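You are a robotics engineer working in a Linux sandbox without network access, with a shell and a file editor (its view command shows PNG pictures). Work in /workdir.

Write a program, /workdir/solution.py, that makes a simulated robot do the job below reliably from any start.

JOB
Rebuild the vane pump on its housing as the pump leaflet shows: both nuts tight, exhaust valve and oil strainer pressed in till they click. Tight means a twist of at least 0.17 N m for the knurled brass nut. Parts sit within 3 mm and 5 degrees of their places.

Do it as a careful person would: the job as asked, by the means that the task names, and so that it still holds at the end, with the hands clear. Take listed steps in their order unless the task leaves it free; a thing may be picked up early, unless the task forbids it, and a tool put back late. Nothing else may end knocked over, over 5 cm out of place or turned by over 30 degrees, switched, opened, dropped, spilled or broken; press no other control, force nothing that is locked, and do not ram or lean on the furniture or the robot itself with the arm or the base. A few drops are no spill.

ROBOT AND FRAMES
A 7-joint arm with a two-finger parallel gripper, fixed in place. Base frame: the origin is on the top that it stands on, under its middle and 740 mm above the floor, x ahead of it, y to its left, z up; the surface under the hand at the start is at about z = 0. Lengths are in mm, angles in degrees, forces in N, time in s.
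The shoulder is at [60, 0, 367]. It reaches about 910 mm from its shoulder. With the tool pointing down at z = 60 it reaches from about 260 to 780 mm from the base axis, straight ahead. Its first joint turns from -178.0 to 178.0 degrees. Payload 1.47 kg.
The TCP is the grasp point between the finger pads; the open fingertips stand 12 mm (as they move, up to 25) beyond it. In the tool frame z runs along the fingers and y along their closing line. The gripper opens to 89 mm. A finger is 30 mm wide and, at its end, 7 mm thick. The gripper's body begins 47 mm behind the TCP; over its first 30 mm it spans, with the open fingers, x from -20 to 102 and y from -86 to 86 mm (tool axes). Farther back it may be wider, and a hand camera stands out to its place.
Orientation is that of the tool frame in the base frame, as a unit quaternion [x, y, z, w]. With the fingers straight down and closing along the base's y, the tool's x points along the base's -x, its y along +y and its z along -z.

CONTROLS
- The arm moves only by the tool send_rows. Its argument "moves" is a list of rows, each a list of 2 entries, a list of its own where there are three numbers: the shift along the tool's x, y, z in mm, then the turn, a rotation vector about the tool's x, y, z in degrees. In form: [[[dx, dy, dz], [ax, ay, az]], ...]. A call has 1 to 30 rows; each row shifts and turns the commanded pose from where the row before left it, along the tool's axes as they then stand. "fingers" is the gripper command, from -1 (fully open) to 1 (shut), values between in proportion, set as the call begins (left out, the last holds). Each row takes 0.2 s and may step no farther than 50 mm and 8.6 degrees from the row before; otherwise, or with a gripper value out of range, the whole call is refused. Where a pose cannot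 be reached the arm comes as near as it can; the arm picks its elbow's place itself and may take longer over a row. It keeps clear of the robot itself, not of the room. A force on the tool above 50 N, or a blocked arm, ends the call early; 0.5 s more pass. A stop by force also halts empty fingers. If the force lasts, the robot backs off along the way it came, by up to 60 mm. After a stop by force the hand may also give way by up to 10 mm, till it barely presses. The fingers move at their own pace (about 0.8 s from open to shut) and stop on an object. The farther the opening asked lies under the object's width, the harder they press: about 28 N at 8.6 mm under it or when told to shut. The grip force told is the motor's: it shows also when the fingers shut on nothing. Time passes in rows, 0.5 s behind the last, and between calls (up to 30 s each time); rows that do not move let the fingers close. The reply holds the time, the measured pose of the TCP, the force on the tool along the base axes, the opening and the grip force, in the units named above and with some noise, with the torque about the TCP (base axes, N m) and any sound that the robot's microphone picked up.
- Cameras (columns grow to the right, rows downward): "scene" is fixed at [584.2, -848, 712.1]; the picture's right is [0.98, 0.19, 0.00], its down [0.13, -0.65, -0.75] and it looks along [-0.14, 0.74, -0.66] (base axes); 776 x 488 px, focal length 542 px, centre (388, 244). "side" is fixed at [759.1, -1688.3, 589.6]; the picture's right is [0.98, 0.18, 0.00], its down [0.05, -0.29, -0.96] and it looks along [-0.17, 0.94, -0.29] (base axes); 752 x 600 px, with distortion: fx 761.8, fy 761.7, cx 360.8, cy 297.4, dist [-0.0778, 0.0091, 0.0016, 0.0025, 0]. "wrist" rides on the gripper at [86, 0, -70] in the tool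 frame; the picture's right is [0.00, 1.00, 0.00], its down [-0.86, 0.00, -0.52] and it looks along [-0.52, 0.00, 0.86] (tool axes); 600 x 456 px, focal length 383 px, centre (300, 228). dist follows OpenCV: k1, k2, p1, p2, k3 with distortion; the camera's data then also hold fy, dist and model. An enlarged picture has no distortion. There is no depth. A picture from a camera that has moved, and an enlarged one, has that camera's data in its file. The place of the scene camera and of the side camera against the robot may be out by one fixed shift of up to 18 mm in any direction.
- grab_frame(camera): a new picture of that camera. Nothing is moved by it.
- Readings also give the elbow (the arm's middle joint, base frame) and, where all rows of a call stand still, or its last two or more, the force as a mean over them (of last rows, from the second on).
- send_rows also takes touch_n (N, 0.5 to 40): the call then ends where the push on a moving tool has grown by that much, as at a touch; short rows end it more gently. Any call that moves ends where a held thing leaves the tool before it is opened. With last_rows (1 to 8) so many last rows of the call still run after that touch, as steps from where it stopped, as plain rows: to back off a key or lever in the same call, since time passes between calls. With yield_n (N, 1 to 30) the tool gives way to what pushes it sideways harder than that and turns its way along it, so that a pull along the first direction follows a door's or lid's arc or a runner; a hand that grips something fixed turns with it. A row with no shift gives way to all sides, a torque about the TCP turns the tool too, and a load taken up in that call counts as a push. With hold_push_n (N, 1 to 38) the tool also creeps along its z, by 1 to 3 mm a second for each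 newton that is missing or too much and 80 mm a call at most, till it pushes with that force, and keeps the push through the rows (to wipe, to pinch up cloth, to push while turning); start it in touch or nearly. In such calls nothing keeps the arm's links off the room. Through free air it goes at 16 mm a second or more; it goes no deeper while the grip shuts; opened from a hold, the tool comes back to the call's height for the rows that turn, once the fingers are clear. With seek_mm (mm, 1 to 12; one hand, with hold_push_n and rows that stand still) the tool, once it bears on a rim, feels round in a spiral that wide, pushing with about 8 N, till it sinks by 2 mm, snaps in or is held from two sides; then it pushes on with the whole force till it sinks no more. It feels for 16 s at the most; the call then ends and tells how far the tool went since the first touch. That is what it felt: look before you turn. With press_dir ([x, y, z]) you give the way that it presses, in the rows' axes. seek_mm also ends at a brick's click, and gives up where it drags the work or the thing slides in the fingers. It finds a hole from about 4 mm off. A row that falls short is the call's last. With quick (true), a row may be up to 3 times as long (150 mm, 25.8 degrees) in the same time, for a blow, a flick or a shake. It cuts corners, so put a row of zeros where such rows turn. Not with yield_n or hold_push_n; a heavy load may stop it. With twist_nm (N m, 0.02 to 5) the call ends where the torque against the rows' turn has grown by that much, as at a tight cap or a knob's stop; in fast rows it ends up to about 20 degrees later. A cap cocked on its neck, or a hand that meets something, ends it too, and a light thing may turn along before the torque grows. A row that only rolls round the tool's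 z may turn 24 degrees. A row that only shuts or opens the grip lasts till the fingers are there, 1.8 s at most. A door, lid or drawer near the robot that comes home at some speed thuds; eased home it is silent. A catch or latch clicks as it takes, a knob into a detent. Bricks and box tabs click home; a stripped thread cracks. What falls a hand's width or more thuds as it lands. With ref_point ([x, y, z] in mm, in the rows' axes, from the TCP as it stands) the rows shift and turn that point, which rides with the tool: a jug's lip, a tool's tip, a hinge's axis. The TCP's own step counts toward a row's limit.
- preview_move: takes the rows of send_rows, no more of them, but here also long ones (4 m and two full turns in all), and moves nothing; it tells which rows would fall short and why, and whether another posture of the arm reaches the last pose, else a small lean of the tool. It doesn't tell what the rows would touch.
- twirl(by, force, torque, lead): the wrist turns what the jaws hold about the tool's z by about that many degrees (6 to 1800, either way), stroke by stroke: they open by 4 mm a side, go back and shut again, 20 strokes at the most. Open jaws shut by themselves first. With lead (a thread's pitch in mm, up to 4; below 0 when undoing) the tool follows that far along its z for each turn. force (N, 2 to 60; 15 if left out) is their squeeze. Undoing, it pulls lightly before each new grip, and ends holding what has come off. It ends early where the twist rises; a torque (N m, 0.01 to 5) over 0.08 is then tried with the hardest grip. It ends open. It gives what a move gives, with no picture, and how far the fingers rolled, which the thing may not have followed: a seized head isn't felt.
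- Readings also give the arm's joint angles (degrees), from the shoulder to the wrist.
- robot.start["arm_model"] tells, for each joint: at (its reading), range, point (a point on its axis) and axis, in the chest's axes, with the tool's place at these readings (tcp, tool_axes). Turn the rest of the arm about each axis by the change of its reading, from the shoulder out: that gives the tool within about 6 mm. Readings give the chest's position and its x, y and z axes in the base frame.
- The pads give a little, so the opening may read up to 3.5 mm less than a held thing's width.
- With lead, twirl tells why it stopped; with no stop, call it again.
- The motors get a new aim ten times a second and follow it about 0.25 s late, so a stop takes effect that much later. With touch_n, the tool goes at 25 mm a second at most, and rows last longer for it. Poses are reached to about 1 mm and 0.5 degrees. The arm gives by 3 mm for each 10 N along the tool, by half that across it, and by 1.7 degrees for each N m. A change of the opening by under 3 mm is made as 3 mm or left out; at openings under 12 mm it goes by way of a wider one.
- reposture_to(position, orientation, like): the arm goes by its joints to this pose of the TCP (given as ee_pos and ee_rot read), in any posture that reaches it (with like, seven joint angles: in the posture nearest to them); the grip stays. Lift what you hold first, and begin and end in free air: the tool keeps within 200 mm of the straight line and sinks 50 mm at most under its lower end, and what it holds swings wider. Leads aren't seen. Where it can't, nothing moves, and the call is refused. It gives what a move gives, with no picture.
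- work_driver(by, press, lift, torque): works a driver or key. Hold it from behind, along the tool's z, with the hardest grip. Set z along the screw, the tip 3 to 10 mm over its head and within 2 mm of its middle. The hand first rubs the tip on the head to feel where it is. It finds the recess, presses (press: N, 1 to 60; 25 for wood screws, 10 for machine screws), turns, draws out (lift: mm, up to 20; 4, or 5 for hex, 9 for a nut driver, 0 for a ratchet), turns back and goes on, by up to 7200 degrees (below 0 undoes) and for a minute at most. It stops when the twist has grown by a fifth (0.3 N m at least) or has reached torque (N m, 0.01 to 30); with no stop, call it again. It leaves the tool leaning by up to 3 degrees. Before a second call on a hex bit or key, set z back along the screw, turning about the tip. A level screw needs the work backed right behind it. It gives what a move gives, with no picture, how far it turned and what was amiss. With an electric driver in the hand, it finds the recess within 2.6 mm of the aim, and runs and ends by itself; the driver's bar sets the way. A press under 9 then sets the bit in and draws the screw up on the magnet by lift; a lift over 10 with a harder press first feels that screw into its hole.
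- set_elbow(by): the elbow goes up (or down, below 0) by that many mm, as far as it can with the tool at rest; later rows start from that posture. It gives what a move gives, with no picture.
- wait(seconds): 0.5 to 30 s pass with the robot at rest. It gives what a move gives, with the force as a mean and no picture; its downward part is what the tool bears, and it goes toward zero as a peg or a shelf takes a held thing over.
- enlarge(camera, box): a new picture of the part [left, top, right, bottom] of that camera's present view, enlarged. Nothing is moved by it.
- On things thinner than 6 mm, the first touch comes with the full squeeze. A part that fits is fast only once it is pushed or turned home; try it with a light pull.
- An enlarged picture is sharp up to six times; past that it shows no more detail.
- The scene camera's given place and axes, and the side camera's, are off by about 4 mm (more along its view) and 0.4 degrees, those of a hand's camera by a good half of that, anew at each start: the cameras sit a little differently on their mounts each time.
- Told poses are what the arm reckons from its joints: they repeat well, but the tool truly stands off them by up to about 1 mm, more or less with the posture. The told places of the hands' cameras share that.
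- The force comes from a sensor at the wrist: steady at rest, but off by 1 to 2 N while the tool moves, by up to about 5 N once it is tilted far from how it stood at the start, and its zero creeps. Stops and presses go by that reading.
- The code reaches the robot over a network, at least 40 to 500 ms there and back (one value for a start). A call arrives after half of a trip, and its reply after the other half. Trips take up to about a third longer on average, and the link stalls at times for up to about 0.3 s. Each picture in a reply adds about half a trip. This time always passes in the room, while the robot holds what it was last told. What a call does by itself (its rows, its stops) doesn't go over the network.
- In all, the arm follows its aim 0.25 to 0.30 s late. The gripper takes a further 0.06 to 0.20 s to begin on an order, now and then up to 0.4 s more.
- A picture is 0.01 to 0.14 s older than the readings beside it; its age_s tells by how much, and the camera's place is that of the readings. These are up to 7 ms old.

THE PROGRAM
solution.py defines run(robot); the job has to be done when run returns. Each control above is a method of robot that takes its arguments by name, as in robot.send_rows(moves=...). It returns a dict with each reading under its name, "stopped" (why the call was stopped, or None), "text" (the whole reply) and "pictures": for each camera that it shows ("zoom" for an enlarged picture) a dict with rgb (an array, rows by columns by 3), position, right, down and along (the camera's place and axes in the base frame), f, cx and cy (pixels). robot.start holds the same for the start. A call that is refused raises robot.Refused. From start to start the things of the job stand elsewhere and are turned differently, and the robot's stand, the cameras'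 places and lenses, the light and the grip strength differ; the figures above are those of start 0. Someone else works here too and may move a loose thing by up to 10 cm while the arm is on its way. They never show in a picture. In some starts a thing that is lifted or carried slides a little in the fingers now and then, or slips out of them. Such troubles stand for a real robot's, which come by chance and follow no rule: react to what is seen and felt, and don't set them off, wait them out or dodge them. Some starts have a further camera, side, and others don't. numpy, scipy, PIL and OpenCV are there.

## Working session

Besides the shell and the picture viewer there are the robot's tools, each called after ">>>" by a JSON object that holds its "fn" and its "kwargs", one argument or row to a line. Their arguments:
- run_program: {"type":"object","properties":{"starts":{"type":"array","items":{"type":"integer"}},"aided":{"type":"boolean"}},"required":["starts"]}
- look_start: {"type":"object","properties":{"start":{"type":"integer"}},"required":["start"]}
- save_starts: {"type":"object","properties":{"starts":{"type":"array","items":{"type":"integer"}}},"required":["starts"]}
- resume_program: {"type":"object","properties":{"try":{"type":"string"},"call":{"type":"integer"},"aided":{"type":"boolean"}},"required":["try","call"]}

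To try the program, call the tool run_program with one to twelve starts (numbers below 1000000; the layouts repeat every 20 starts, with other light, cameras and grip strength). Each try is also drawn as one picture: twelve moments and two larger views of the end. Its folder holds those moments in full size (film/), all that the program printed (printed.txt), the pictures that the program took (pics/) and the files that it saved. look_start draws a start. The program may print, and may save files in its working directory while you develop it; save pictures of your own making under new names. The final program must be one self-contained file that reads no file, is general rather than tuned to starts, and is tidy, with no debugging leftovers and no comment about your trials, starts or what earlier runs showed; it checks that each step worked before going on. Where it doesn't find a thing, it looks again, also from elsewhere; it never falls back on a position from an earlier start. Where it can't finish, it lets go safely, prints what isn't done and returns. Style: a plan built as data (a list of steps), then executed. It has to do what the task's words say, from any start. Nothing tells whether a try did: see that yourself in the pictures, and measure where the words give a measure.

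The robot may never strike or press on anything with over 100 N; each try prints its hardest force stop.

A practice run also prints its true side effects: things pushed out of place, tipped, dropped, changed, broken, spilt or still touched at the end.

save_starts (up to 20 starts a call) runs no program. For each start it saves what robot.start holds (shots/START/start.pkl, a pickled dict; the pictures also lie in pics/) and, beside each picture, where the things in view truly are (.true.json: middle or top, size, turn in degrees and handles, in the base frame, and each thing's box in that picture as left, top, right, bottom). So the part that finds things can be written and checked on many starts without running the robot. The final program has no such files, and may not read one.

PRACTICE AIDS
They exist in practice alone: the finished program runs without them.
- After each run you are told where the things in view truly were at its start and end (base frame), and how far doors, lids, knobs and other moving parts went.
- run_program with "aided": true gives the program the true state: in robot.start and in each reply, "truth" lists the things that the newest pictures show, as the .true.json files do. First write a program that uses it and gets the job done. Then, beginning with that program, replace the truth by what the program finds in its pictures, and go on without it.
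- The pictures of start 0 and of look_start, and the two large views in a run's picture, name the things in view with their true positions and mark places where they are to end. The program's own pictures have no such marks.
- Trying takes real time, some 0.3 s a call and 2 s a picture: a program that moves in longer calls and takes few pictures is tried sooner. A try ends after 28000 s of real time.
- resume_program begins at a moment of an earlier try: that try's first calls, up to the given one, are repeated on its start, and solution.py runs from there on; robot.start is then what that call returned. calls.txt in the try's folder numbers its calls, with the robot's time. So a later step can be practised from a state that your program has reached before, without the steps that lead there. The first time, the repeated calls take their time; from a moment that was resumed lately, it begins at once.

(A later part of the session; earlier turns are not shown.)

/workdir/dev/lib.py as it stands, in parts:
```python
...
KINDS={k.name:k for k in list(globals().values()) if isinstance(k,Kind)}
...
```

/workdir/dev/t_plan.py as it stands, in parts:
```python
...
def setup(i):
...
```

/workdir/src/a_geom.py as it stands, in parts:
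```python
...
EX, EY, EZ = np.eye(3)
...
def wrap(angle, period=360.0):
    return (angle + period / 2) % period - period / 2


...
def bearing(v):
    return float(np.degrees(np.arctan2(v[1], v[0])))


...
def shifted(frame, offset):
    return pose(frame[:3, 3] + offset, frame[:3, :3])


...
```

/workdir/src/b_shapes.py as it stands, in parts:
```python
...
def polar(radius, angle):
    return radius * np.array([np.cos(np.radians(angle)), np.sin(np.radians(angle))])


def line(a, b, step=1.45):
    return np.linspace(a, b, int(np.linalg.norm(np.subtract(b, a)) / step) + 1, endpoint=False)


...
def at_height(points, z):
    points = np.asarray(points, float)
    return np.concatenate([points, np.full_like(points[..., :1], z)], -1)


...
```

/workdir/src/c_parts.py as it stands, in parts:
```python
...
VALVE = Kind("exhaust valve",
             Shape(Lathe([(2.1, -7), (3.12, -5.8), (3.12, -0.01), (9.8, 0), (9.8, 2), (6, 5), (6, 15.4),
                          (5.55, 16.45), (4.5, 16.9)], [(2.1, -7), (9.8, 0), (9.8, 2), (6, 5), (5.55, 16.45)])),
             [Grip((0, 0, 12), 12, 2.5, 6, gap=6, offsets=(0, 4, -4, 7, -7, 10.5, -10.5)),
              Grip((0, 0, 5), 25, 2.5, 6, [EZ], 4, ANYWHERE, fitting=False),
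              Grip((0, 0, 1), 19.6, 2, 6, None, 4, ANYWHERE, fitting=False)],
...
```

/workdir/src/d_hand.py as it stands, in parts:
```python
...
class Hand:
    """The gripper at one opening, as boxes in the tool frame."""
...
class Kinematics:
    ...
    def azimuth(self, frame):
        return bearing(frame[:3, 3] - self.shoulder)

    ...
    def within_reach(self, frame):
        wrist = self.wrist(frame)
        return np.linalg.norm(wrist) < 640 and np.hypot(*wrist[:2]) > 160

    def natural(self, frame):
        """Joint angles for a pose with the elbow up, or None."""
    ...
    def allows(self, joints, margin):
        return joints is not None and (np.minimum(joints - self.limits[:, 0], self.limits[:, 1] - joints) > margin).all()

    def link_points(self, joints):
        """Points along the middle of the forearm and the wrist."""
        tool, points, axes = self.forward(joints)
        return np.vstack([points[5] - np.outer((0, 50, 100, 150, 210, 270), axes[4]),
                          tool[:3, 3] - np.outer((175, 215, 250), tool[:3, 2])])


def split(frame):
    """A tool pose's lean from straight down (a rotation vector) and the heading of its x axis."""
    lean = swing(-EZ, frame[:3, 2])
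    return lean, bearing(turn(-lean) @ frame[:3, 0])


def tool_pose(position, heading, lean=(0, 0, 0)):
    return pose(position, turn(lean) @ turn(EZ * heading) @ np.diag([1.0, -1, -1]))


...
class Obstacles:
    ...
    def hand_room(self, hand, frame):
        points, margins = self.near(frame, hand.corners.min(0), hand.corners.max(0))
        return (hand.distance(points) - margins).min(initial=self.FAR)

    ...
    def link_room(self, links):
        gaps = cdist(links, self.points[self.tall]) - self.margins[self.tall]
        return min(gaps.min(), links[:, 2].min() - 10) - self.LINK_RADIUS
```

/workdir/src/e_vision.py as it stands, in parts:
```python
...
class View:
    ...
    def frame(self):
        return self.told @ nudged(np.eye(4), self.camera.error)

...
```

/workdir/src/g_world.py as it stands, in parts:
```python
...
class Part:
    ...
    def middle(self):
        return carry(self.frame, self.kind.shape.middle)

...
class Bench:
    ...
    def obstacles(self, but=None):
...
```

```bash
cd /workdir && cat src/i_work.py src/z_run.py dev/hooks.py dev/build.py dev/show.sh dev/resume.sh dev/t_plan.py
```

```text
# ---------------------------------------------------------------- handling the parts

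class Handler:
    """Picks parts up, carries them and sets them down. spot is where the part in work was last known to be."""

    def __init__(self, finder):
        self.finder, self.eyes, self.arm, self.bench = finder, finder.eyes, finder.arm, finder.bench
        self.kind = self.grasp = self.spot = None

    @property
    def frame(self):
        """The pose of the held part."""
        return self.arm.tool @ self.grasp.hold

    def rise(self, height, speed=80.0):
        self.arm.move(shifted(self.arm.aim, EZ * height), speed)

    def approach(self, part, grasps):
        """Brings the open hand over a part for the first of these grasps that the arm can get to."""
        obstacles = self.bench.obstacles()
        for grasp in grasps[:10]:
            tool = grasp.tool_for(part.frame)
            if abs(self.arm.opening - grasp.opening) > 3:
                self.arm.open_to(grasp.opening)
            try:
                self.arm.travel(shifted(tool, EZ * HOVER), obstacles, onward=[tool])
            except NoWay:
                continue
            note('grasp', part.kind.name, grasp.grip.width, carry(grasp.hold, grasp.grip.point), 'pick', np.linalg.norm(split(tool)[0]), split(tool)[1], 'place', np.linalg.norm(split(grasp.tool_for(grasp.goal))[0]), split(grasp.tool_for(grasp.goal))[1])
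            return grasp
        raise NoWay(f"the hand cannot get at the {part.kind.name}")

    def confirm(self, part):
        """Takes a last look at a part from just above it and gives it as it lies now."""
        kind = part.kind
        view = self.eyes.snap(part.middle, kind.shape.radius + 15)
        self.bench.loose.remove(part)
        seen = best_of(settle([view], kind, frame) for frame in [part.frame] + best_matches(view, kind.shape, [part.frame], 6))
        note('hover', seen.middle, seen.quality)
        if seen.quality < 0.9:
            rival = best_of([seen] + [other for alike in lookalikes(kind) for other in spot(view, alike, self.bench, True)])
            if rival.quality > max(BELIEVABLE, seen.quality + 0.05) and not seen.lies_like(rival):
                note('rival', rival.kind.name, rival.middle, rival.kind.rest_of(rival.frame), rival.quality)
                self.bench.add(rival)
                raise Trouble(f"the {kind.name} lies otherwise than it seemed")
        if seen.quality < BELIEVABLE:
            raise Trouble(f"the {kind.name} is not where it was seen")
        if not part.lies_like(seen, 7):
            self.bench.add(seen)
            raise Trouble(f"the {kind.name} has moved")
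        return seen

    def pick(self, part, grasps):
        arm = self.arm
        self.spot = part.middle
        grasp = self.approach(part, grasps)
        part = self.confirm(part)
        tool = grasp.tool_for(part.frame)
        tips = carry(tool, Hand(grasp.opening).corners)[:, 2].min()
        above = shifted(tool, EZ * (part.skin[:, 2].max() - tips + 5))
        arm.move(above, 60)
        if not arm.follow(arm.straight(arm.corrected(tool), 12) + [arm.corrected(tool)] * 2, touch_n=4):
            if arm.tool[2, 3] - tool[2, 3] > 1.2:
                raise Trouble(f"the fingers met something beside the {part.kind.name}")
        point = carry(inverse(arm.tool) @ part.frame, grasp.grip.point) * (1, 0, 1)
        hold = shifted(grasp.hold, point - carry(grasp.hold, grasp.grip.point))
        self.kind, self.grasp = part.kind, Grasp(grasp.grip, hold, grasp.goal)
        arm.open_to(grasp.grip.width - 10)
        note('gripped', arm.opening, arm.reading['grasp_force'], arm.force, 'err', (arm.tool - tool)[:3, 3])
        if not self.holding():
            arm.open_to(grasp.opening)
            raise Trouble(f"the fingers did not close on the {part.kind.name} as they should")
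        free = shifted(arm.aim, EZ * 12)
        arm.glide(arm.straight(free, 25) + arm.straight(shifted(arm.aim, EZ * HOVER), 80, free))
        self.check_grip()

    def holding(self):
        return self.grasp is not None and -3.6 < self.arm.opening - self.grasp.grip.width < 1.6

    def check_grip(self):
        self.spot = self.frame[:3, 3]
        if not self.holding():
            raise Trouble(f"the {self.kind.name} has left the fingers")

    def carry_over(self, rise):
        tool = self.grasp.tool_for(self.grasp.goal)
        try:
            self.arm.travel(shifted(tool, EZ * rise), self.bench.obstacles(), (self.kind.shape, self.grasp.hold), [tool])
        finally:
            self.check_grip()

    def measure_hold(self, view):
        """Fits the held part in a picture, allowing for its having slid along the pads."""
        grasp, shape = self.grasp, self.kind.shape

        def fitted(hold, slack, reach):
            frame, axes = view.tool @ hold, view.tool[:3, :3]
            lever = frame[:3, :3] @ -grasp.grip.point
            basis = np.block([[axes, np.radians(np.cross(axes.T, lever)).T], [np.zeros((3, 3)), axes]])
            frame = fit([view], shape, frame, basis * slack, reach)
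            return agreement(view, shape, frame), inverse(view.tool) @ frame

        quality, hold = fitted(grasp.hold, (0.5, 0.15, 0.3, 0.05, 0.1, 0.5), 1.0)
        note('held', carry(hold, grasp.grip.point) - carry(grasp.hold, grasp.grip.point), turn_vector(hold @ inverse(grasp.hold)), quality)
        if quality < 0.85:
            across = CAMERA[:3, 1]
            slid = max((fitted(shifted(grasp.hold, across * shift), (2, 0.15, 2, 0.05, 5, 1), 2.0) for shift in (0, -2.5, 2.5, -5, 5)),
                       key=lambda match: match[0])
            note('  slid?', carry(slid[1], grasp.grip.point) - carry(grasp.hold, grasp.grip.point), turn_vector(slid[1] @ inverse(grasp.hold)), slid[0])
            if slid[0] > max(quality + 0.15, 0.6):
                quality, hold = slid
        if quality > 0.45:
            grasp.hold = hold
        view.screens.append((shape, view.tool @ grasp.hold))

    def descend(self, tool, height, touch):
        """Goes down to just past a tool pose, feeling its way from that height on; slow at first and at last."""
        arm = self.arm
        arm.move(shifted(tool, EZ * (height + 4)), 60)
        goal, frames, left = arm.corrected(tool), [], height + 4
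        while left > -1.2:
            left -= 1.0 if min(height - left - 6, left - 4) < 0 else 3.0
            frames.append(shifted(goal, EZ * left))
        arm.follow(frames, touch_n=touch)
        note('  lower', (arm.tool - tool)[:3, 3], arm.force, bool(arm.reading['stopped']))

    def release(self):
        self.spot = self.frame[:3, 3]
        self.arm.ease()
        self.arm.open_to(self.grasp.opening)
        self.grasp = None

    def free_spots(self, part):
        """Places on the bare bench, in easy reach and with room for the hand, nearest first."""
        bench = self.bench
        bare = ndimage.binary_closing(bench.bare_cells(self.eyes.overview()))
        cells = np.rint((bench.obstacles(but=part).points[:, :2] - bench.cells[0, 0, :2]) / bench.CELL).astype(int)
        bare[tuple(cells.clip(0, len(bare) - 1).T[::-1])] = False
        room = ndimage.distance_transform_edt(bare) * bench.CELL - part.kind.shape.radius
        reach = bench.distances(self.arm.kinematics.shoulder)
        cost = bench.distances(part.middle) / 4 + abs(reach - 470).clip(60) - 4 * room.clip(0, 60)
        cost[room < 15] = np.inf
        while np.isfinite(cost.min()):
            place = bench.cells.reshape(-1, 3)[cost.argmin()]
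            cost[bench.distances(place) < 90] = np.inf
            yield place

    def restage(self, part):
        """Sets a part down where it is easier to take, turned further upright if that can be done."""
        grasps = Planner(self.arm.kinematics, self.bench, part).staging_grasps(list(islice(self.free_spots(part), 2)))
        note('restage', part.kind.rest_of(part.frame), [part.kind.rest_of(g.goal) for g in grasps[:1]])
        self.pick(part, grasps)
        self.set_down()

    def set_down(self):
        kind = self.kind
        self.carry_over(HOVER)
        self.measure_hold(self.eyes.snap(carry(self.frame, kind.shape.middle), kind.shape.radius + 12))
        self.descend(shifted(self.grasp.tool_for(self.grasp.goal), -EZ), 6, 1.5)
        self.release()
        self.rise(HOVER)
        self.finder.look_again(kind, self.spot)

    def put_away(self):
        """Sets the held part down on the bench, the way up that it was to be let go."""
        kind, goal = self.kind, self.grasp.goal
        for place, yaw in product(islice(self.free_spots(Part(kind, self.frame)), 3), (0, 60, -60, 120, -120)):
            self.grasp.goal = kind.grounded(turn(EZ * yaw) @ goal[:3, :3], place, 0.0)
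            try:
                return self.set_down()
            except NoWay:
                if not self.grasp:
                    return None
        raise NoWay(f"there is no place to set the {kind.name} down")

    def get_clear(self):
        """After a mishap: draws the hand up out of the work and empties it."""
        arm = self.arm
        if not self.holding():
            self.grasp = None
        lowest = carry(arm.tool, Hand(arm.opening).corners)[:, 2].min()
        if self.grasp:
            lowest = min(lowest, carry(self.frame, self.kind.shape.skin)[:, 2].min())
        clear = STUD_TOP + 20 if np.linalg.norm((arm.tool - self.bench.pump)[:2, 3]) < 90 else HOVER + 10
        if lowest < clear:
            self.rise(clear - lowest, 30)
        if self.grasp:
            self.put_away()


# ---------------------------------------------------------------- fitting the parts

@dataclass
class Step:
    """A part and its seat in the pump's frame.

    mouth is how far above its seat the part first meets the pump; proud, how far above its
    seat it is carried. finish is what is done to it from there. host is the fitted part that
    takes it, where that is not the housing.
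    """
    kind: Kind
    seat: tuple
    mouth: float
    proud: float = 0.0
    finish: Callable = None
    host: Kind = None


class Fitter:
    """Carries out the steps. pump is the pump's pose as last seen from close by."""
    TRIES = 8

    def __init__(self, robot, kinds):
        self.robot, self.arm = robot, Arm(robot)
        self.bench = Bench(self.arm.kinematics.shoulder)
        self.eyes = Eyes(robot, self.arm, self.bench)
        self.finder = Finder(self.eyes, kinds)
        self.hand = Handler(self.finder)
        self.pump = None

    def seat_of(self, step):
        """A step's seat in the pump's frame, following its host's play."""
        for part in self.bench.fitted:
            if part.kind is step.host:
                host = inverse(self.bench.pump) @ part.frame
                return pose(host[:3, 3] * (1, 1, 0), yaw=wrap(bearing(host[:3, 0]), 180)) @ pose(step.seat)
        return pose(step.seat)

    def measure_pump(self, view):
        assembly = self.bench.assembly()
        frame = fit([view], assembly, self.bench.pump, (0.7, 0.7, 0.3, 0, 0, 0.2), 1.8)
        note('pump', (frame - self.bench.pump)[:3, 3], turn_vector(frame @ inverse(self.bench.pump))[2], agreement(view, assembly, frame))
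        self.pump = frame if agreement(view, assembly, frame) > 0.45 else self.bench.pump

    def fitting_grasps(self, part, step):
        kind, goal = part.kind, shifted(self.bench.pump @ self.seat_of(step), EZ * step.proud)
        turns = [pose(yaw=yaw) for yaw in range(0, 360, 15)] if kind.round else kind.twins
        around = self.bench.floor_at(carry(self.bench.pump, at_height([(0, 20), (0, 40)], 0.0))).min()
        floor = max(goal[2, 3] - step.proud, around)
        planner = Planner(self.arm.kinematics, self.bench, part)
        return planner.grasps([grip for grip in kind.grips if grip.fitting], [goal @ twin for twin in turns], floor, self.rise_for(step))

    @staticmethod
    def rise_for(step):
        """How far above its goal a part is clear of the studs."""
        return max(HOVER, STUD_TOP + 22 - step.seat[2] - step.proud - step.kind.shape.skin[:, 2].min())

    def fetch(self, step):
        """Takes the step's part in a grasp that can fit it, setting it down in between if need be."""
        for _ in range(5):
            part = self.finder.find(step.kind, self.hand.spot)
            grasps = self.fitting_grasps(part, step)
            try:
                return self.hand.pick(part, grasps)
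            except NoWay:
                self.hand.restage(part)
        raise Trouble(f"the {step.kind.name} cannot be taken the right way")

    def height(self, step):
        """How far the held part is above its seat."""
        middle = step.kind.shape.middle
        return carry(self.hand.frame, middle)[2] - carry(self.pump @ self.seat_of(step), middle)[2]

    def insert(self, step):
        """Brings the held part over the pump and lowers it; where it is stopped short, feels for the way in."""
        hand, grasp = self.hand, self.hand.grasp
        hand.carry_over(self.rise_for(step))
        view = self.eyes.snap(carry(hand.frame, step.kind.shape.middle) - EZ * 25, 62)
        hand.measure_hold(view)
        self.measure_pump(view)
        hand.descend(grasp.tool_for(self.pump @ inverse(self.bench.pump) @ grasp.goal), step.mouth - step.proud, 3.5)
        for width in (2.5, 2.5, 4, None):
            hand.check_grip()
            if self.height(step) < step.proud + 1.3:
                return
            if width:
                self.arm.seek(width, 6)
                note('  sought', self.height(step), self.arm.force)
        raise Trouble(f"the {step.kind.name} does not go in")

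    def fingertips_over(self, point, heading, opening):
        """The upright tool pose with the fingertips at a point of the pump's frame."""
        return tool_pose(carry(self.pump, point) + EZ * tip_length(opening), heading)

    def fingertip_height(self):
        return self.arm.tool[2, 3] - tip_length(self.arm.opening) - self.pump[2, 3]

    def press_flush(self, step):
        """Pushes the seal into its recess with a fingertip at each side of the shaft."""
        arm, level = self.arm, HOUSING.solids[0].high
        self.hand.release()
        arm.move(self.fingertips_over(EZ * (level + 9), split(arm.aim)[1], 18), 30)
        arm.open_to(17.5)
        arm.feel(shifted(arm.aim, -EZ * 10), 8, 3)
        for force in (15, 37):
            arm.push(force, 10)
            note('press', force, self.fingertip_height(), arm.force)
            if self.fingertip_height() < level + 0.7:
                return
        raise Trouble("the seal does not go flush")

    def tighten(self, step):
        """Runs a nut down its thread till the twist is well over what counts as tight."""
        arm = self.arm
        top = step.seat[2] + self.height(step) + NUT.face[2]
        self.hand.release()
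        heading = arm.kinematics.azimuth(self.pump) + 40
        tool = self.fingertips_over((*step.seat[:2], top - 9), heading, 25)
        self.hand.rise(25)
        arm.travel(shifted(tool, EZ * 25), self.bench.obstacles(), onward=[tool])
        arm.move(tool, 30)
        for _ in range(4):
            reply = arm.take_in(self.robot.twirl(by=1800, force=15, torque=NUT_TWIST, lead=NUT_LEAD))
            note('twirl', self.fingertip_height(), arm.joints, arm.opening, arm.force, {k: v for k, v in reply.items() if k not in ('pictures', 'text', 'truth', 'ee_pos', 'ee_rot', 'joint angles', 'elbow', 'chest position', 'chest axes')})
            if reply["stopped"]:
                break

    def press_in(self, step):
        """Pushes a plug home till it clicks: in the grip, and if that is not enough, with the shut fingers."""
        arm = self.arm
        for force in (15, 26, 37):
            if "click" not in arm.heard:
                arm.push(force, 8)
                note('push', force, self.height(step), arm.force, arm.opening, arm.tool[:3, 3])
        self.hand.release()
        if "click" in arm.heard:
            return
        self.hand.rise(HOVER)
        arm.open_to(0)
        seat = self.seat_of(step)
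        tool = self.fingertips_over(carry(seat, step.kind.face + EZ * 9), arm.kinematics.azimuth(self.pump), 0)
        arm.travel(shifted(tool, EZ * 25), self.bench.obstacles(), onward=[tool])
        self.eyes.snap(carry(self.pump @ seat, step.kind.shape.middle), 30)
        arm.move(tool, 50)
        arm.feel(shifted(tool, -EZ * 10), 6, 3)
        arm.push(38, 15)
        note('press', self.fingertip_height(), arm.force)

    def inspect(self, step):
        """Checks in a picture that the part sits at its seat, and notes just how."""
        kind, seat = step.kind, self.seat_of(step)
        view = self.eyes.snap(carry(self.pump @ seat, kind.shape.middle), max(45, kind.shape.radius + 12))
        view.screens.append((kind.shape, self.pump @ seat))
        self.measure_pump(view)
        view.screens[-1:] = [(self.bench.assembly(), self.pump), (SHAFT, self.pump)]
        frame = fit([view], kind.shape, self.pump @ seat, (1, 1, 0.2, 0, 0, 2), 1.5)
        found = inverse(self.pump) @ frame
        error, quality = change_between(seat, found), agreement(view, kind.shape, frame)
        note('inspect', error, quality, colour_share(view, kind, frame))
        if quality < 0.5 or np.linalg.norm(error[:3]) > 2.5:
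            raise Trouble(f"the {kind.name} is not seen at its seat")
        self.bench.fitted.append(Part(kind, self.bench.pump @ found))

    def carry_out(self, step):
        """Does a step, trying again after a mishap."""
        self.hand.spot = self.bench.pump[:3, 3]
        for left in reversed(range(self.TRIES)):
            try:
                self.hand.get_clear()
                self.fetch(step)
                self.arm.heard = ""
                self.insert(step)
                if step.finish:
                    step.finish(self, step)
                else:
                    self.hand.release()
                self.arm.ease()
                self.hand.rise(HOVER, 60)
                return self.inspect(step)
            except Trouble as trouble:
                note('TROUBLE', trouble)
                if not left:
                    raise


# ---------------------------------------------------------------- the plan

def stage(rotor, ring, vane, level, height):
    return [Step(rotor, (0, 0, level), mouth=SHAFT_TOP - level),
            Step(ring, (0, 0, level), mouth=STUD_TOP - level),
            *(Step(vane, (x, 0, level), mouth=height, proud=8.5, host=rotor) for x in (-19.9, 19.9))]


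def make_plan():
    """The leaflet's steps, in its order."""
    return [Step(SEAL, (0, 0, 28), mouth=SHAFT_TOP - 28, proud=5.2, finish=Fitter.press_flush),
            *stage(TALL_ROTOR, TALL_RING, BROWN_VANE, 34, 26),
            Step(PLATE, (0, 0, 60), mouth=STUD_TOP - 60),
            *stage(SHORT_ROTOR, SHORT_RING, GREEN_VANE, 66, 16),
            Step(COVER, (0, 0, 82), mouth=STUD_TOP - 82),
            *(Step(WASHER, (*stud, 90), mouth=STUD_TOP - 90, proud=3.5) for stud in STUDS),
            *(Step(NUT, (*stud, 92), mouth=STUD_TOP - 92, proud=5.5, finish=Fitter.tighten) for stud in STUDS),
            Step(STRAINER, (*STRAINER_PORT, 90), mouth=7, proud=4.6, finish=Fitter.press_in, host=COVER),
            Step(VALVE, (*VALVE_PORT, 90), mouth=7, proud=4.6, finish=Fitter.press_in, host=COVER)]


def execute(fitter, plan):
    for step in plan:
        note('=====', step.kind.name, fitter)
        fitter.carry_out(step)


def run(robot):
    plan = make_plan()
    fitter = Fitter(robot, [step.kind for step in plan])
    fitter.finder.find_fixtures()
    fitter.finder.survey()
    execute(fitter, plan)

# ======== DEV HOOKS
import time as _time, pickle as _pickle, traceback as _tb
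np.set_printoptions(precision=2,suppress=True,linewidth=220)
_log=open('log.txt','w');_calls=open('rcalls.txt','w');_S=dict(n=0,t0=_time.time(),t=0,views=[])
def note(*a):
    if a and isinstance(a[-1],Fitter):
        f=a[-1];b=f.bench;a=a[:-1]
        _S.setdefault('states',{})[_S['n']]=dict(aim=f.arm.aim,error=f.eyes.wrist.error.copy(),serror=f.eyes.scene.error.copy(),wb=f.eyes.wrist.bench,sb=f.eyes.scene.bench,pump=b.pump,tray=b.tray,leaflet=b.leaflet,promise=np.float16(f.finder.promise),
            loose=[(p.kind.name,p.frame,p.quality) for p in b.loose],fitted=[(p.kind.name,p.frame,p.quality) for p in b.fitted])
        _pickle.dump(_S['states'],open('states.pkl','wb'))
    print(f"[{_S['n']} {_S['t']:.0f}s]",*[round(float(x),2) if isinstance(x,(float,np.floating)) else x for x in a],file=_log,flush=True)
class _Spy:
    def __init__(s,r): s._r=r;s.start=r.start;s.Refused=r.Refused
    def __getattr__(s,name):
        def call(**k):
            _S['n']+=1
            kk={a:b for a,b in k.items() if a!='moves'}
            if 'moves' in k: kk['rows']=len(k['moves']);kk['sum']=np.sum(k['moves'],0).round(1).ravel().tolist()
            try: r=getattr(s._r,name)(**k)
            except s._r.Refused as e:
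                print(_S['n'],name,kk,'REFUSED',e,file=_calls,flush=True);note('REFUSED',name,e);raise
            _S['t']=r.get('time_s',_S['t'])
            if r.get('truth'): _S['truth']=r['truth']
            skip=('time_s','ee_','wrist_force','moment','opening','grasp_force','joint','elbow','chest','mean force')
            extra=[l for l in r['text'].split('\n') if not l.startswith(skip) and 'cx and cy' not in l]
            extra=' | '.join(extra).replace("the force on the tool changed by as much as was asked; the commanded pose now lies on the row's line, as far along as the tool got",'TOUCH')
            print(_S['n'],name,kk,*[r[x] for x in('ee_pos','wrist_force','moment','opening','grasp_force','joint angles') if x in r],extra,file=_calls,flush=True)
            if extra and not extra.endswith('TOUCH') and not (name=='preview_move' and 'would fall' not in extra): note('  >',name,extra[:260])
            return r
        return call
_snap=Eyes.snap
def _snap2(self,point,radius):
    v=_snap(self,point,radius);_S['views'].append(dict(call=_S['n'],tool=self.arm.tool,opening=self.arm.opening,point=point,radius=radius,error=self.wrist.error.copy(),bench=self.wrist.bench,told=v.told,f=v.focal,c=v.centre,
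        pump=self.bench.pump,tray=self.bench.tray,leaflet=self.bench.leaflet,loose=[(p.kind.name,p.frame) for p in self.bench.loose],fitted=[(p.kind.name,p.frame) for p in self.bench.fitted]))
    _pickle.dump(_S['views'],open('views.pkl','wb'));return v
Eyes.snap=_snap2
_run=run
def run(robot):
    if 'arm_model' in robot.start and not _S.get('resume'): _pickle.dump(robot.start,open('start.pkl','wb'))
    try: _run(_Spy(robot))
    except BaseException: note(_tb.format_exc());raise
    finally: note('real',round(_time.time()-_S['t0']),'cpu',round(_time.process_time()),'pics',len(_S['views']))
import glob,sys,re
s=''.join(open(f).read() for f in sorted(glob.glob('/workdir/src/[a-z]_*.py')))
if 'final' in sys.argv: s=''.join(l for l in s.splitlines(True) if not re.match(r'\s*note\(',l))
else:
    s+=open('/workdir/dev/hooks.py').read()
    for f in sys.argv[1:]: s+=open(f).read()
open('/workdir/solution.py','w').write(s.rstrip()+'\n');compile(s,'solution.py','exec');print(len(s.splitlines()),'lines')
#!/bin/bash
# dev/show.sh RUN FROM-pattern [lines] : compact log
sed -n "/${2:-.}/,\$p" /workdir/runs/$1/log.txt | sed -E 's/array\(//g; s/np.float64//g; s/([0-9]\.[0-9]{2})[0-9]+/\1/g; s/ +/ /g; s/; the commanded pose.*//' | grep -v -e '\] straighten' -e '\] ->' | cut -c1-${W:-170} | head -${3:-100}
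#!/bin/bash
# dev/resume.sh RUN CALL : builds a solution.py that goes on from the state saved at that call
cat > /tmp/resume.py <<E
_S['resume']=1
def _run(robot):
    d='/workdir/runs/$1/';st=_pickle.load(open(d+'states.pkl','rb'))[$2];now=robot.start
    robot.start=_pickle.load(open(d+'start.pkl','rb'));_pickle.dump(robot.start,open('start.pkl','wb'));_S['n']=$2
    plan=make_plan();f=Fitter(robot,[s.kind for s in plan]);K={s.kind.name:s.kind for s in plan};b=f.bench
    f.arm.take_in(robot.wait(seconds=.5))
    f.eyes.wrist.error,f.eyes.scene.error=st['error'],st['serror'];b.pump,b.tray,b.leaflet=st['pump'],st['tray'],st['leaflet'];f.finder.promise=np.float64(st['promise'])
    b.loose=[Part(K[n],x,q) for n,x,q in st['loose']];b.fitted=[Part(K[n],x,q) for n,x,q in st['fitted']]
    execute(f,plan[len(b.fitted):${3:-99}])
E
python3 /workdir/dev/build.py /tmp/resume.py
"""offline: can each part of each saved layout be grasped? usage: t_plan.py 'range(20)' [seed]"""
exec(open('/workdir/dev/lib.py').read())
def note(*a): pass
NAMES={'orange shaft seal':SEAL,'tall slotted rotor':TALL_ROTOR,'tall stator ring':TALL_RING,'tall brown vane':BROWN_VANE,'short slotted rotor':SHORT_ROTOR,'short stator ring':SHORT_RING,'short green vane':GREEN_VANE,'flat middle plate':PLATE,'black end cover':COVER,'small steel washer':WASHER,'knurled brass nut':NUT,'red exhaust valve':VALVE}
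class Rob:
    def __init__(s,i): s.start=pickle.load(open(f'/workdir/shots/{i}/start.pkl','rb'))
    def grab_frame(s,camera): return s.start
def setup(i):
    r=Rob(i);plan=make_plan();f=Fitter(r,[s.kind for s in plan]);b=f.bench;v=f.eyes.overview()
    import os
    if not os.path.exists(f'/tmp/fix{i}.pkl'):
        B,_=find_base(v,v.ground(v.size/2),500);T,_=find_tray(v,B[:3,3],400);L,_=find_leaflet(v,B[:3,3],420)
        if (L-B)[:3,3]@B[:3,1]<0: B=B@pose(yaw=180)
        pickle.dump((B,T,L),open(f'/tmp/fix{i}.pkl','wb'))
    B,T,L=pickle.load(open(f'/tmp/fix{i}.pkl','rb'));things=[]
    for g in _g.glob(f'/workdir/shots/{i}/pics/*.true.json'):
        for t in json.load(open(g))['things']:
            if t['name'] in NAMES and not any(t['centre']==u['centre'] for u in things): things.append(t)
    if (T-B)[:3,3]@T[:3,0]<0: T=T@pose(yaw=180)
    e=(np.array([t for t in things if 'seal' in t['name']][0]['centre'])-carry(T,(-94,-30,0)))*(1,1,0)
    b.pump,b.tray,b.leaflet=shifted(B@pose((0,-2.3,0)),e),shifted(T,e),shifted(L,e);f.eyes.scene.error[:3]+=e@v.told[:3,:3]
    for t in things:
        k=NAMES[t['name']];rest=0 if t['tilt']<20 else (2 if k is VALVE else 1)
        b.loose.append(Part(k,k.resting(rest,t['centre'],max(0,t['foot_top_z'][0]),t['yaw'])))
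    return f,plan
def tilt(T): return round(np.linalg.norm(split(T)[0]))
def simulate(f,step,part):
    b=f.bench;out=[]
    for n in range(4):
        g=f.fitting_grasps(part,step)
        if g: out.append(f'fit({tilt(g[0].tool_for(part.frame))},{tilt(g[0].tool_for(g[0].goal))},x{carry(g[0].hold,g[0].grip.point)[0]:.0f})');break
        g=Planner(f.arm.kinematics,b,part).staging_grasps(list(islice(f.hand.free_spots(part),2)))
        if not g: out.append('FAIL');break
        out.append(f'stage{part.kind.rest_of(g[0].goal)[0]}({tilt(g[0].tool_for(part.frame))},{tilt(g[0].tool_for(g[0].goal))},w{g[0].grip.width:.0f})');part.frame=g[0].goal
    else: out.append('LOOP')
    return out
if __name__=='__main__':
  for i in eval(sys.argv[1]):
    f,plan=setup(i);b=f.bench;t=time.time();o=[]
    if len(sys.argv)>2:
        rng=np.random.default_rng(i+100*int(sys.argv[2]))
        for p in b.loose:
            if p.kind not in(SEAL,WASHER,BROWN_VANE): p.frame=p.kind.grounded(turn(EZ*rng.uniform(0,360))@p.frame[:3,:3],p.middle,p.floor)
    for step in plan:
        part=f.finder.known(step.kind)
        if step.kind is STRAINER and f.finder.known(VALVE):
            v=f.finder.known(VALVE);b.loose.remove(v);part=Part(STRAINER,STRAINER.resting(1,v.middle,0,37*i));b.loose.append(part)
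        if part is not None:
            r=round(np.linalg.norm(part.middle[:2]-(60,0)));res=simulate(f,step,part);b.loose.remove(part)
            if step.kind is STRAINER: b.loose.append(v)
            if not(len(res)==1 and res[0].startswith(('fit(0,0','fit(8,8'))): o.append(f"{step.kind.name}@{r}:{'>'.join(res)}")
        b.fitted.append(Part(step.kind,b.pump@pose(step.seat)))
    print(i,f'{time.time()-t:.0f}s',*o,sep=' | ',flush=True)
```

```bash
cd /workdir && cat dev/lib.py && cat > /tmp/far.py <<'E'
import sys
sys.argv=['x']
src=open('/workdir/dev/t_plan.py').read().split("if __name__")[0]
exec(src)
for i in range(20):
    f,plan=setup(i);b=f.bench
    print(i,'pump r',round(np.linalg.norm(b.pump[:2,3]-(60,0))),[(p.kind.name,round(np.linalg.norm(p.middle[:2]-(60,0)))) for p in b.loose if np.linalg.norm(p.middle[:2]-(60,0))>720])
E
OMP_NUM_THREADS=1 python3 /tmp/far.py
```

```text
import glob as _g, pickle, json, time, sys
for _f in sorted(_g.glob('/workdir/src/[a-z]_*.py')): exec(compile(open(_f).read(),_f,'exec'))
def load(name):
    p=json.load(open(name+'.json'));p={k:(np.array(v) if isinstance(v,list) else v) for k,v in p.items()};p['rgb']=cv2.imread(name+'.png')[:,:,::-1].copy();return p
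def dots(im,uv,c=(0,255,255),r=14):
    for u in uv:
        if abs(u).max()<5000: cv2.circle(im,tuple(np.int32(u*16)),r,c,-1,cv2.LINE_AA,4)
np.set_printoptions(precision=2,suppress=True,linewidth=200)
KINDS={k.name:k for k in list(globals().values()) if isinstance(k,Kind)}
class _Cam: pass
def run_views(d):
    """-> list of (meta, View) of a dev run"""
    vs=pickle.load(open(d+'/views.pkl','rb'));fs=sorted(_g.glob(d+'/pics/*_zoom.png'),key=lambda f:int(f.split('/')[-1].split('_')[0]));out=[]
    for m,f in zip(vs,fs): m['file']=f;out.append(m)
    return out
def view_of(m,error=None):
    c=_Cam();c.error=(m['error'] if error is None else error).copy();c.bench=m['bench']
    v=View(load(m['file'][:-4]),c);v.screens.append((Hand(m['opening']),v.tool));return v
def bench_of(m):
    b=Bench(np.array([60.,0,367]));b.pump,b.tray,b.leaflet=m['pump'],m['tray'],m['leaflet']
    b.loose=[Part(KINDS[n],f) for n,f in m['loose']];b.fitted=[Part(KINDS[n],f) for n,f in m['fitted']];return b
def note(*a): print(*[round(float(x),2) if isinstance(x,(float,np.floating)) else x for x in a])
def draw(v,items,k=1):
    im=cv2.resize(v.rgb[:,:,::-1],None,fx=k,fy=k,interpolation=cv2.INTER_CUBIC)
    for sh,f in items: dots(im,(v.outline(sh,f)[1]+.5)*k-.5,(255,0,255),10)
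    return im
0 pump r 311 []
1 pump r 379 []
2 pump r 433 [('green vane', 802), ('middle plate', 775)]
3 pump r 381 []
4 pump r 357 [('exhaust valve', 725)]
5 pump r 382 [('exhaust valve', 788)]
6 pump r 360 [('middle plate', 725)]
7 pump r 440 [('middle plate', 802), ('exhaust valve', 808)]
8 pump r 427 [('middle plate', 797)]
9 pump r 390 []
10 pump r 381 [('green vane', 764), ('middle plate', 751)]
11 pump r 433 [('middle plate', 760)]
12 pump r 364 []
13 pump r 359 [('green vane', 756)]
14 pump r 379 [('middle plate', 754), ('exhaust valve', 810)]
15 pump r 379 [('green vane', 760), ('middle plate', 754)]
16 pump r 377 [('middle plate', 747)]
17 pump r 450 [('middle plate', 788)]
18 pump r 314 []
19 pump r 326 []
```

```bash
cd /workdir && cat > /tmp/far.py <<'E'
import sys
sys.argv=['x']
src=open('/workdir/dev/t_plan.py').read().split("if __name__")[0]
exec(src)
import matplotlib
E
python3 -c "import matplotlib" ; cat > /tmp/far.py <<'E'
import sys
sys.argv=['x']
src=open('/workdir/dev/t_plan.py').read().split("if __name__")[0]
exec(src)
ims=[]
for i in (2,5,7,14,17,8):
    f,plan=setup(i);b=f.bench
    im=np.full((520,520,3),255,np.uint8)
    P=lambda p:np.stack([(p[...,0]+100)*.5,(150-p[...,1])*.5],-1)
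    o=b.obstacles()
    for q,z in zip(P(o.points),o.points[:,2]):
        if 0<=q[0]<520 and 0<=q[1]<520: im[int(q[1]),int(q[0])]=(0,0,min(255,int(z)))
    cv2.circle(im,(80,75),359,(0,200,0),1);cv2.putText(im,str(i),(480,30),0,.8,(0,0,0),2)
    for p in b.loose:
        if p.kind is VALVE: cv2.line(im,tuple(np.int32(P(p.middle))),tuple(np.int32(P(p.middle+40*p.frame[:3,2]))),(0,0,255),1)
    ims.append(im)
cv2.imwrite('/workdir/v/far.png',np.vstack([np.hstack(ims[:3]),np.hstack(ims[3:])]))
E
OMP_NUM_THREADS=1 python3 /tmp/far.py
```

```text
Traceback (most recent call last):
  File "<string>", line 1, in <module>
    import matplotlib
ModuleNotFoundError: No module named 'matplotlib'
```

View /workdir/v/far.png

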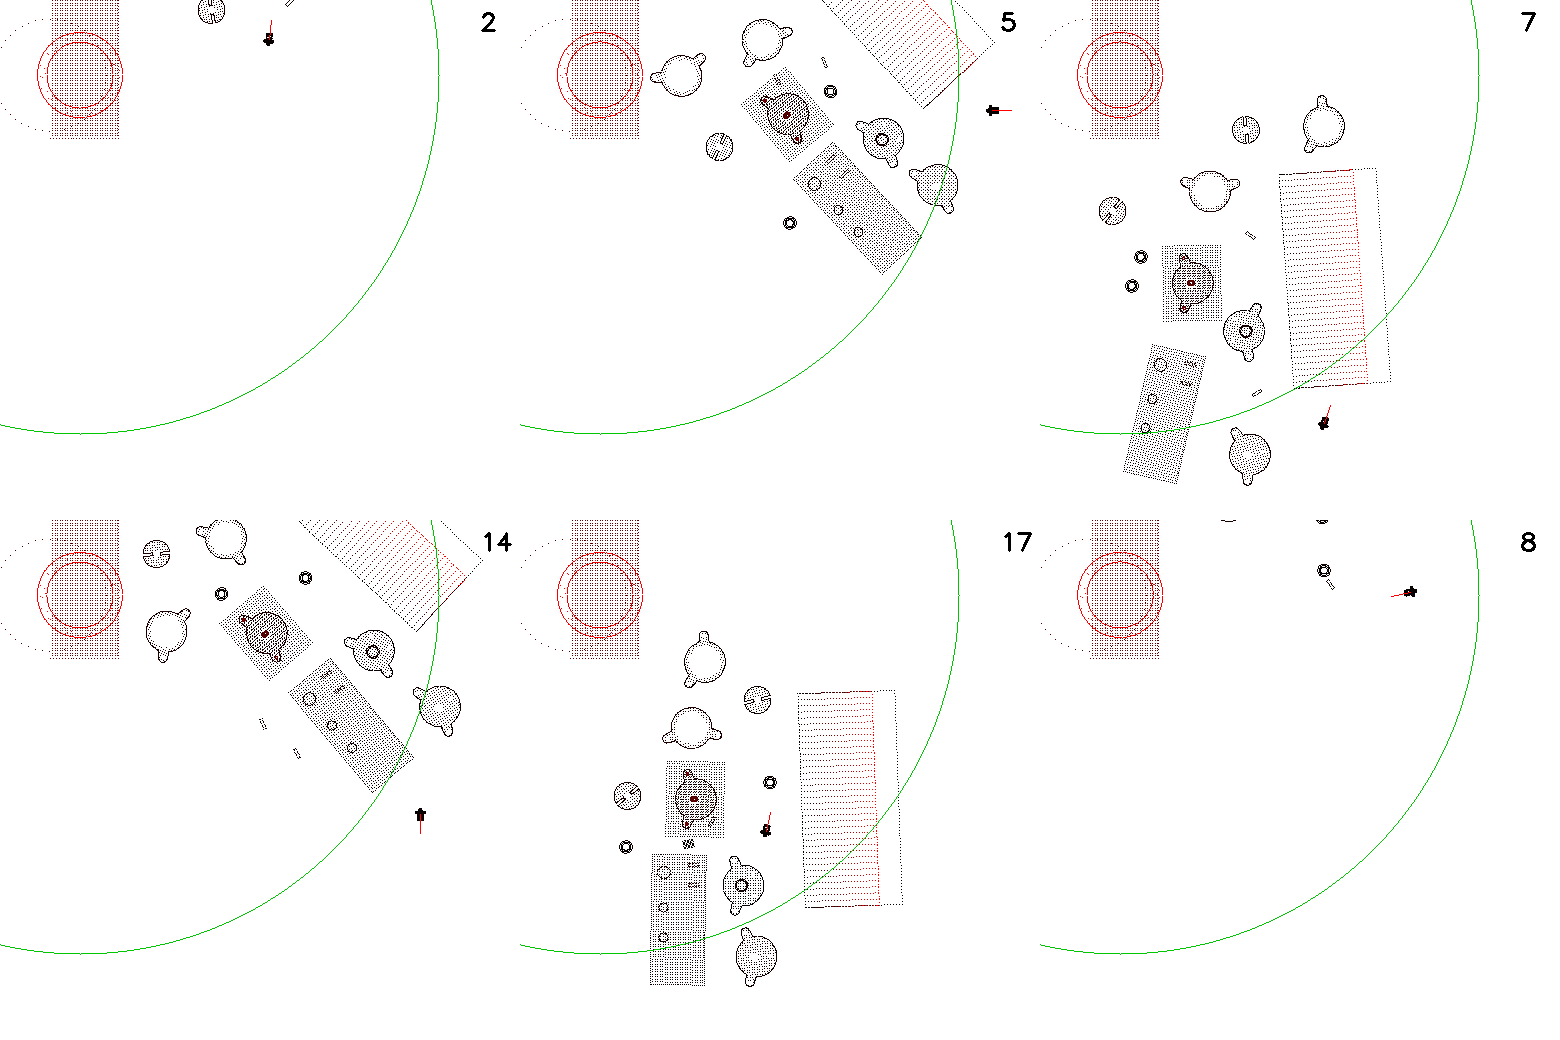

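```bash
cd /workdir && cat > dev/t_why.py <<'E'
import sys
args=sys.argv[1:];sys.argv=['x']
exec(open('/workdir/dev/t_plan.py').read().split("if __name__")[0])
for i,name,which in eval(args[0]):
    f,plan=setup(i);b=f.bench;kin=f.arm.kinematics;K=KINDS[name]
    order=[s.kind for s in plan];b.loose=[p for p in b.loose if order.index(p.kind)>=order.index(K)]
    part=sorted([p for p in b.loose if p.kind is K],key=lambda p:np.linalg.norm(p.middle[:2]-(60,0)))[which]
    ob=b.obstacles(but=part);az=kin.azimuth(part.frame)
    print(i,name,part.middle,'az',round(az),'axis z',round(bearing(part.frame[:3,2])),'x',round(bearing(part.frame[:3,0])))
    for h in range(0,360,20):
        row=[]
        for t in (0,16,24,32,40,48,56,64):
          s=''
          for flip in (0,180):
            way=az+h
            T=tool_pose((0,0,0),way+flip,np.cross(-EZ,at_height(polar(t,way),0.)));T=shifted(T,np.array([*part.middle[:2],1.5+15*np.sin(np.radians(t))])-T[:3,2]*25)
            if not kin.within_reach(T): s+='    .';continue
            j=kin.natural(T)
            if not kin.allows(j,5): s+='    j';continue
            l=ob.link_room(kin.link_points(j));r=ob.hand_room(Hand(28),T)
            s+=f' l{l:3.0f}' if l<0 else f' h{r:3.0f}' if r<0.7 else '   OK'
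          row.append(s)
        if any(r.strip(' .') for r in row): print(f'{wrap(h):5.0f}','|'.join(row))
E
OMP_NUM_THREADS=1 python3 dev/t_why.py "[(5,'exhaust valve',0),(7,'exhaust valve',0),(14,'exhaust valve',0),(2,'green vane',-1),(2,'knurled nut',0)]"
```

```text
5 exhaust valve [845.   -71.     8.64] az -5 axis z 1 x 1
    0     .    .|    .    .| h-16    j| h-23    j| h-29    j| h-33    j| h-37    j| h-43    j
   20     .    .|    .    .|   OK   OK| h -2 h -2| h -5 h -5| h -8 h -8| h-11    j| h-14 h-14
   40     .    .|    .    .|    .    .|   OK   OK|   OK   OK|   OK   OK|   OK   OK|   OK   OK
  -40     .    .|    .    .|    .    .| l-55 l-55| l-54 l-54| l-58 l-58| l-56 l-56| l-47 l-47
  -20     .    .|    .    .| l-24 l-24| l-27 l-27| l-27 l-27| l-29 l-29| l-33    j| l-43 l-43
7 exhaust valve [ 468.   -697.      8.64] az -60 axis z 70 x 70
    0     .    .|    .    .|    .    .| h-30    j| h-29    j| h-29    j| h-31    j| h-32    j
   20     .    .|    .    .|    .    .| h-17 h-17| h-20 h-20| h-23 h-23| h-23 h-23| l-37    j
   40     .    .|    .    .|    .    .|    .    .| h -8 h -8| h -9 h -9| h-10 h-10| l -5 l -6
  -40     .    .|    .    .|    .    .|    .    .| l-57 l-57| l-58 l-58| l-47 l-47| l-38 l-38
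  -20     .    .|    .    .|    .    .| l-13 l-13| l-17 l-17| l-25 l-25| l-33 l-33| l-42    j
14 exhaust valve [ 741.   -439.      8.64] az -33 axis z -89 x -89
    0     .    .|    .    .|    .    .|   OK    j|   OK    j|   OK    j|   OK    j| h -3    j
   20     .    .|    .    .|    .    .|   OK   OK|   OK   OK|   OK   OK|   OK   OK|   OK   OK
   40     .    .|    .    .|    .    .|    .    .|    .    .|   OK   OK|   OK   OK|   OK   OK
  -40     .    .|    .    .|    .    .|    .    .|    .    .|   OK h-16|   OK h -8| h -3 h -8
  -20     .    .|    .    .|    .    .|   OK   OK|   OK h -5|   OK h-16|   OK h -7| h -2    j
2 green vane [837.   198.     7.65] az 14 axis z 0 x 145
    0     .    .|    .    .|   OK    j|   OK    j|   OK    j|   OK    j|   OK    j| h -4    j
   20     .    .|    .    .|    .    .|   OK   OK|   OK   OK|   OK   OK|   OK   OK|   OK    j
   40     .    .|    .    .|    .    .|    .    .|   OK   OK|   OK   OK|   OK   OK|   OK   OK
  -40     .    .|    .    .|    .    .|    .    .|   OK h -6|   OK h-16|   OK h -9| l -5 l -4
  -20     .    .|    .    .|    .    .|   OK h -0|   OK h -5|   OK h-16|   OK h -8| l-28    j
2 knurled nut [132.  245.    7.5] az 74 axis z 0 x 172
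    0  h-18    j|    .    .|    .    .|    .    .|    .    .|    .    .|    .    .|    .    .
   20  h-18 h-25|    .    .|    .    .|    .    .|    .    .|    .    .|    .    .|    .    .
   40  h-20 h-20|    .    .|    .    .|    .    .|    .    .|    .    .|    .    .|    .    .
   60  h-25 h-25|    .    .|    .    .|    .    .|    .    .| h-18 h-18| h-13 h-13| h -9 h -9
   80  h-24 h-24| h-26 h-26| h-23 h-23| h-18 h-18| h-12 h-12| h -5 h -5|   OK   OK|   OK   OK
  100  h-24 h-24| h-17 h-17| h-10 h-10| h -3 h -3|   OK   OK|   OK   OK| l -3 l -3| l-32 l-32
  120  h-23 h-23| h -9 h -9| h -2 h -2|   OK   OK|   OK   OK|   OK   OK|   OK   OK|   OK   OK
  140  h-24 h-20| h -9 h -7| h -2   OK|   OK   OK|   OK   OK|    j   OK|    j   OK|    j   OK
  160  h-24 h-18|    j h -2|    j   OK|    j   OK|    j   OK|    j   OK|    j   OK|    j   OK
 -180     j h-18|    j   OK|    j   OK|    j   OK|    j   OK|    j   OK|    j   OK|    j l-10
 -160  h-25 h-18|    j   OK|    j   OK|    j   OK|    j h -8|    j h-16|    j h-16|    j h -8
 -140  h-20 h-20| h -9 h -8| h -2 h -1|   OK   OK|   OK   OK|    j   OK|    j   OK|    j   OK
 -120  h-25 h-25| h-17 h-17| h-12 h-12| h -8 h -8| h -4 h -4|   OK   OK|   OK   OK|   OK   OK
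 -100  h-24 h-24| h-25 h-25| h-24 h-24| h-21 h-21| h-17 h-17| h-13 h-13| h-10 h-10| h -6 h -6
  -80  h-24 h-24| h-25 h-25| h-27 h-27| h-29 h-29| h-29 h-29| h-28 h-28| l -2 l -2| h-27 h-27
  -60  h-23 h-23|    .    .|    .    .|    .    .|    .    .|    j    j|    j    j|    j    j
  -40  h-20 h-24|    .    .|    .    .|    .    .|    .    .|    .    .|    .    .|    .    .
  -20  h-18 h-24|    .    .|    .    .|    .    .|    .    .|    .    .|    .    .|    .    .
```

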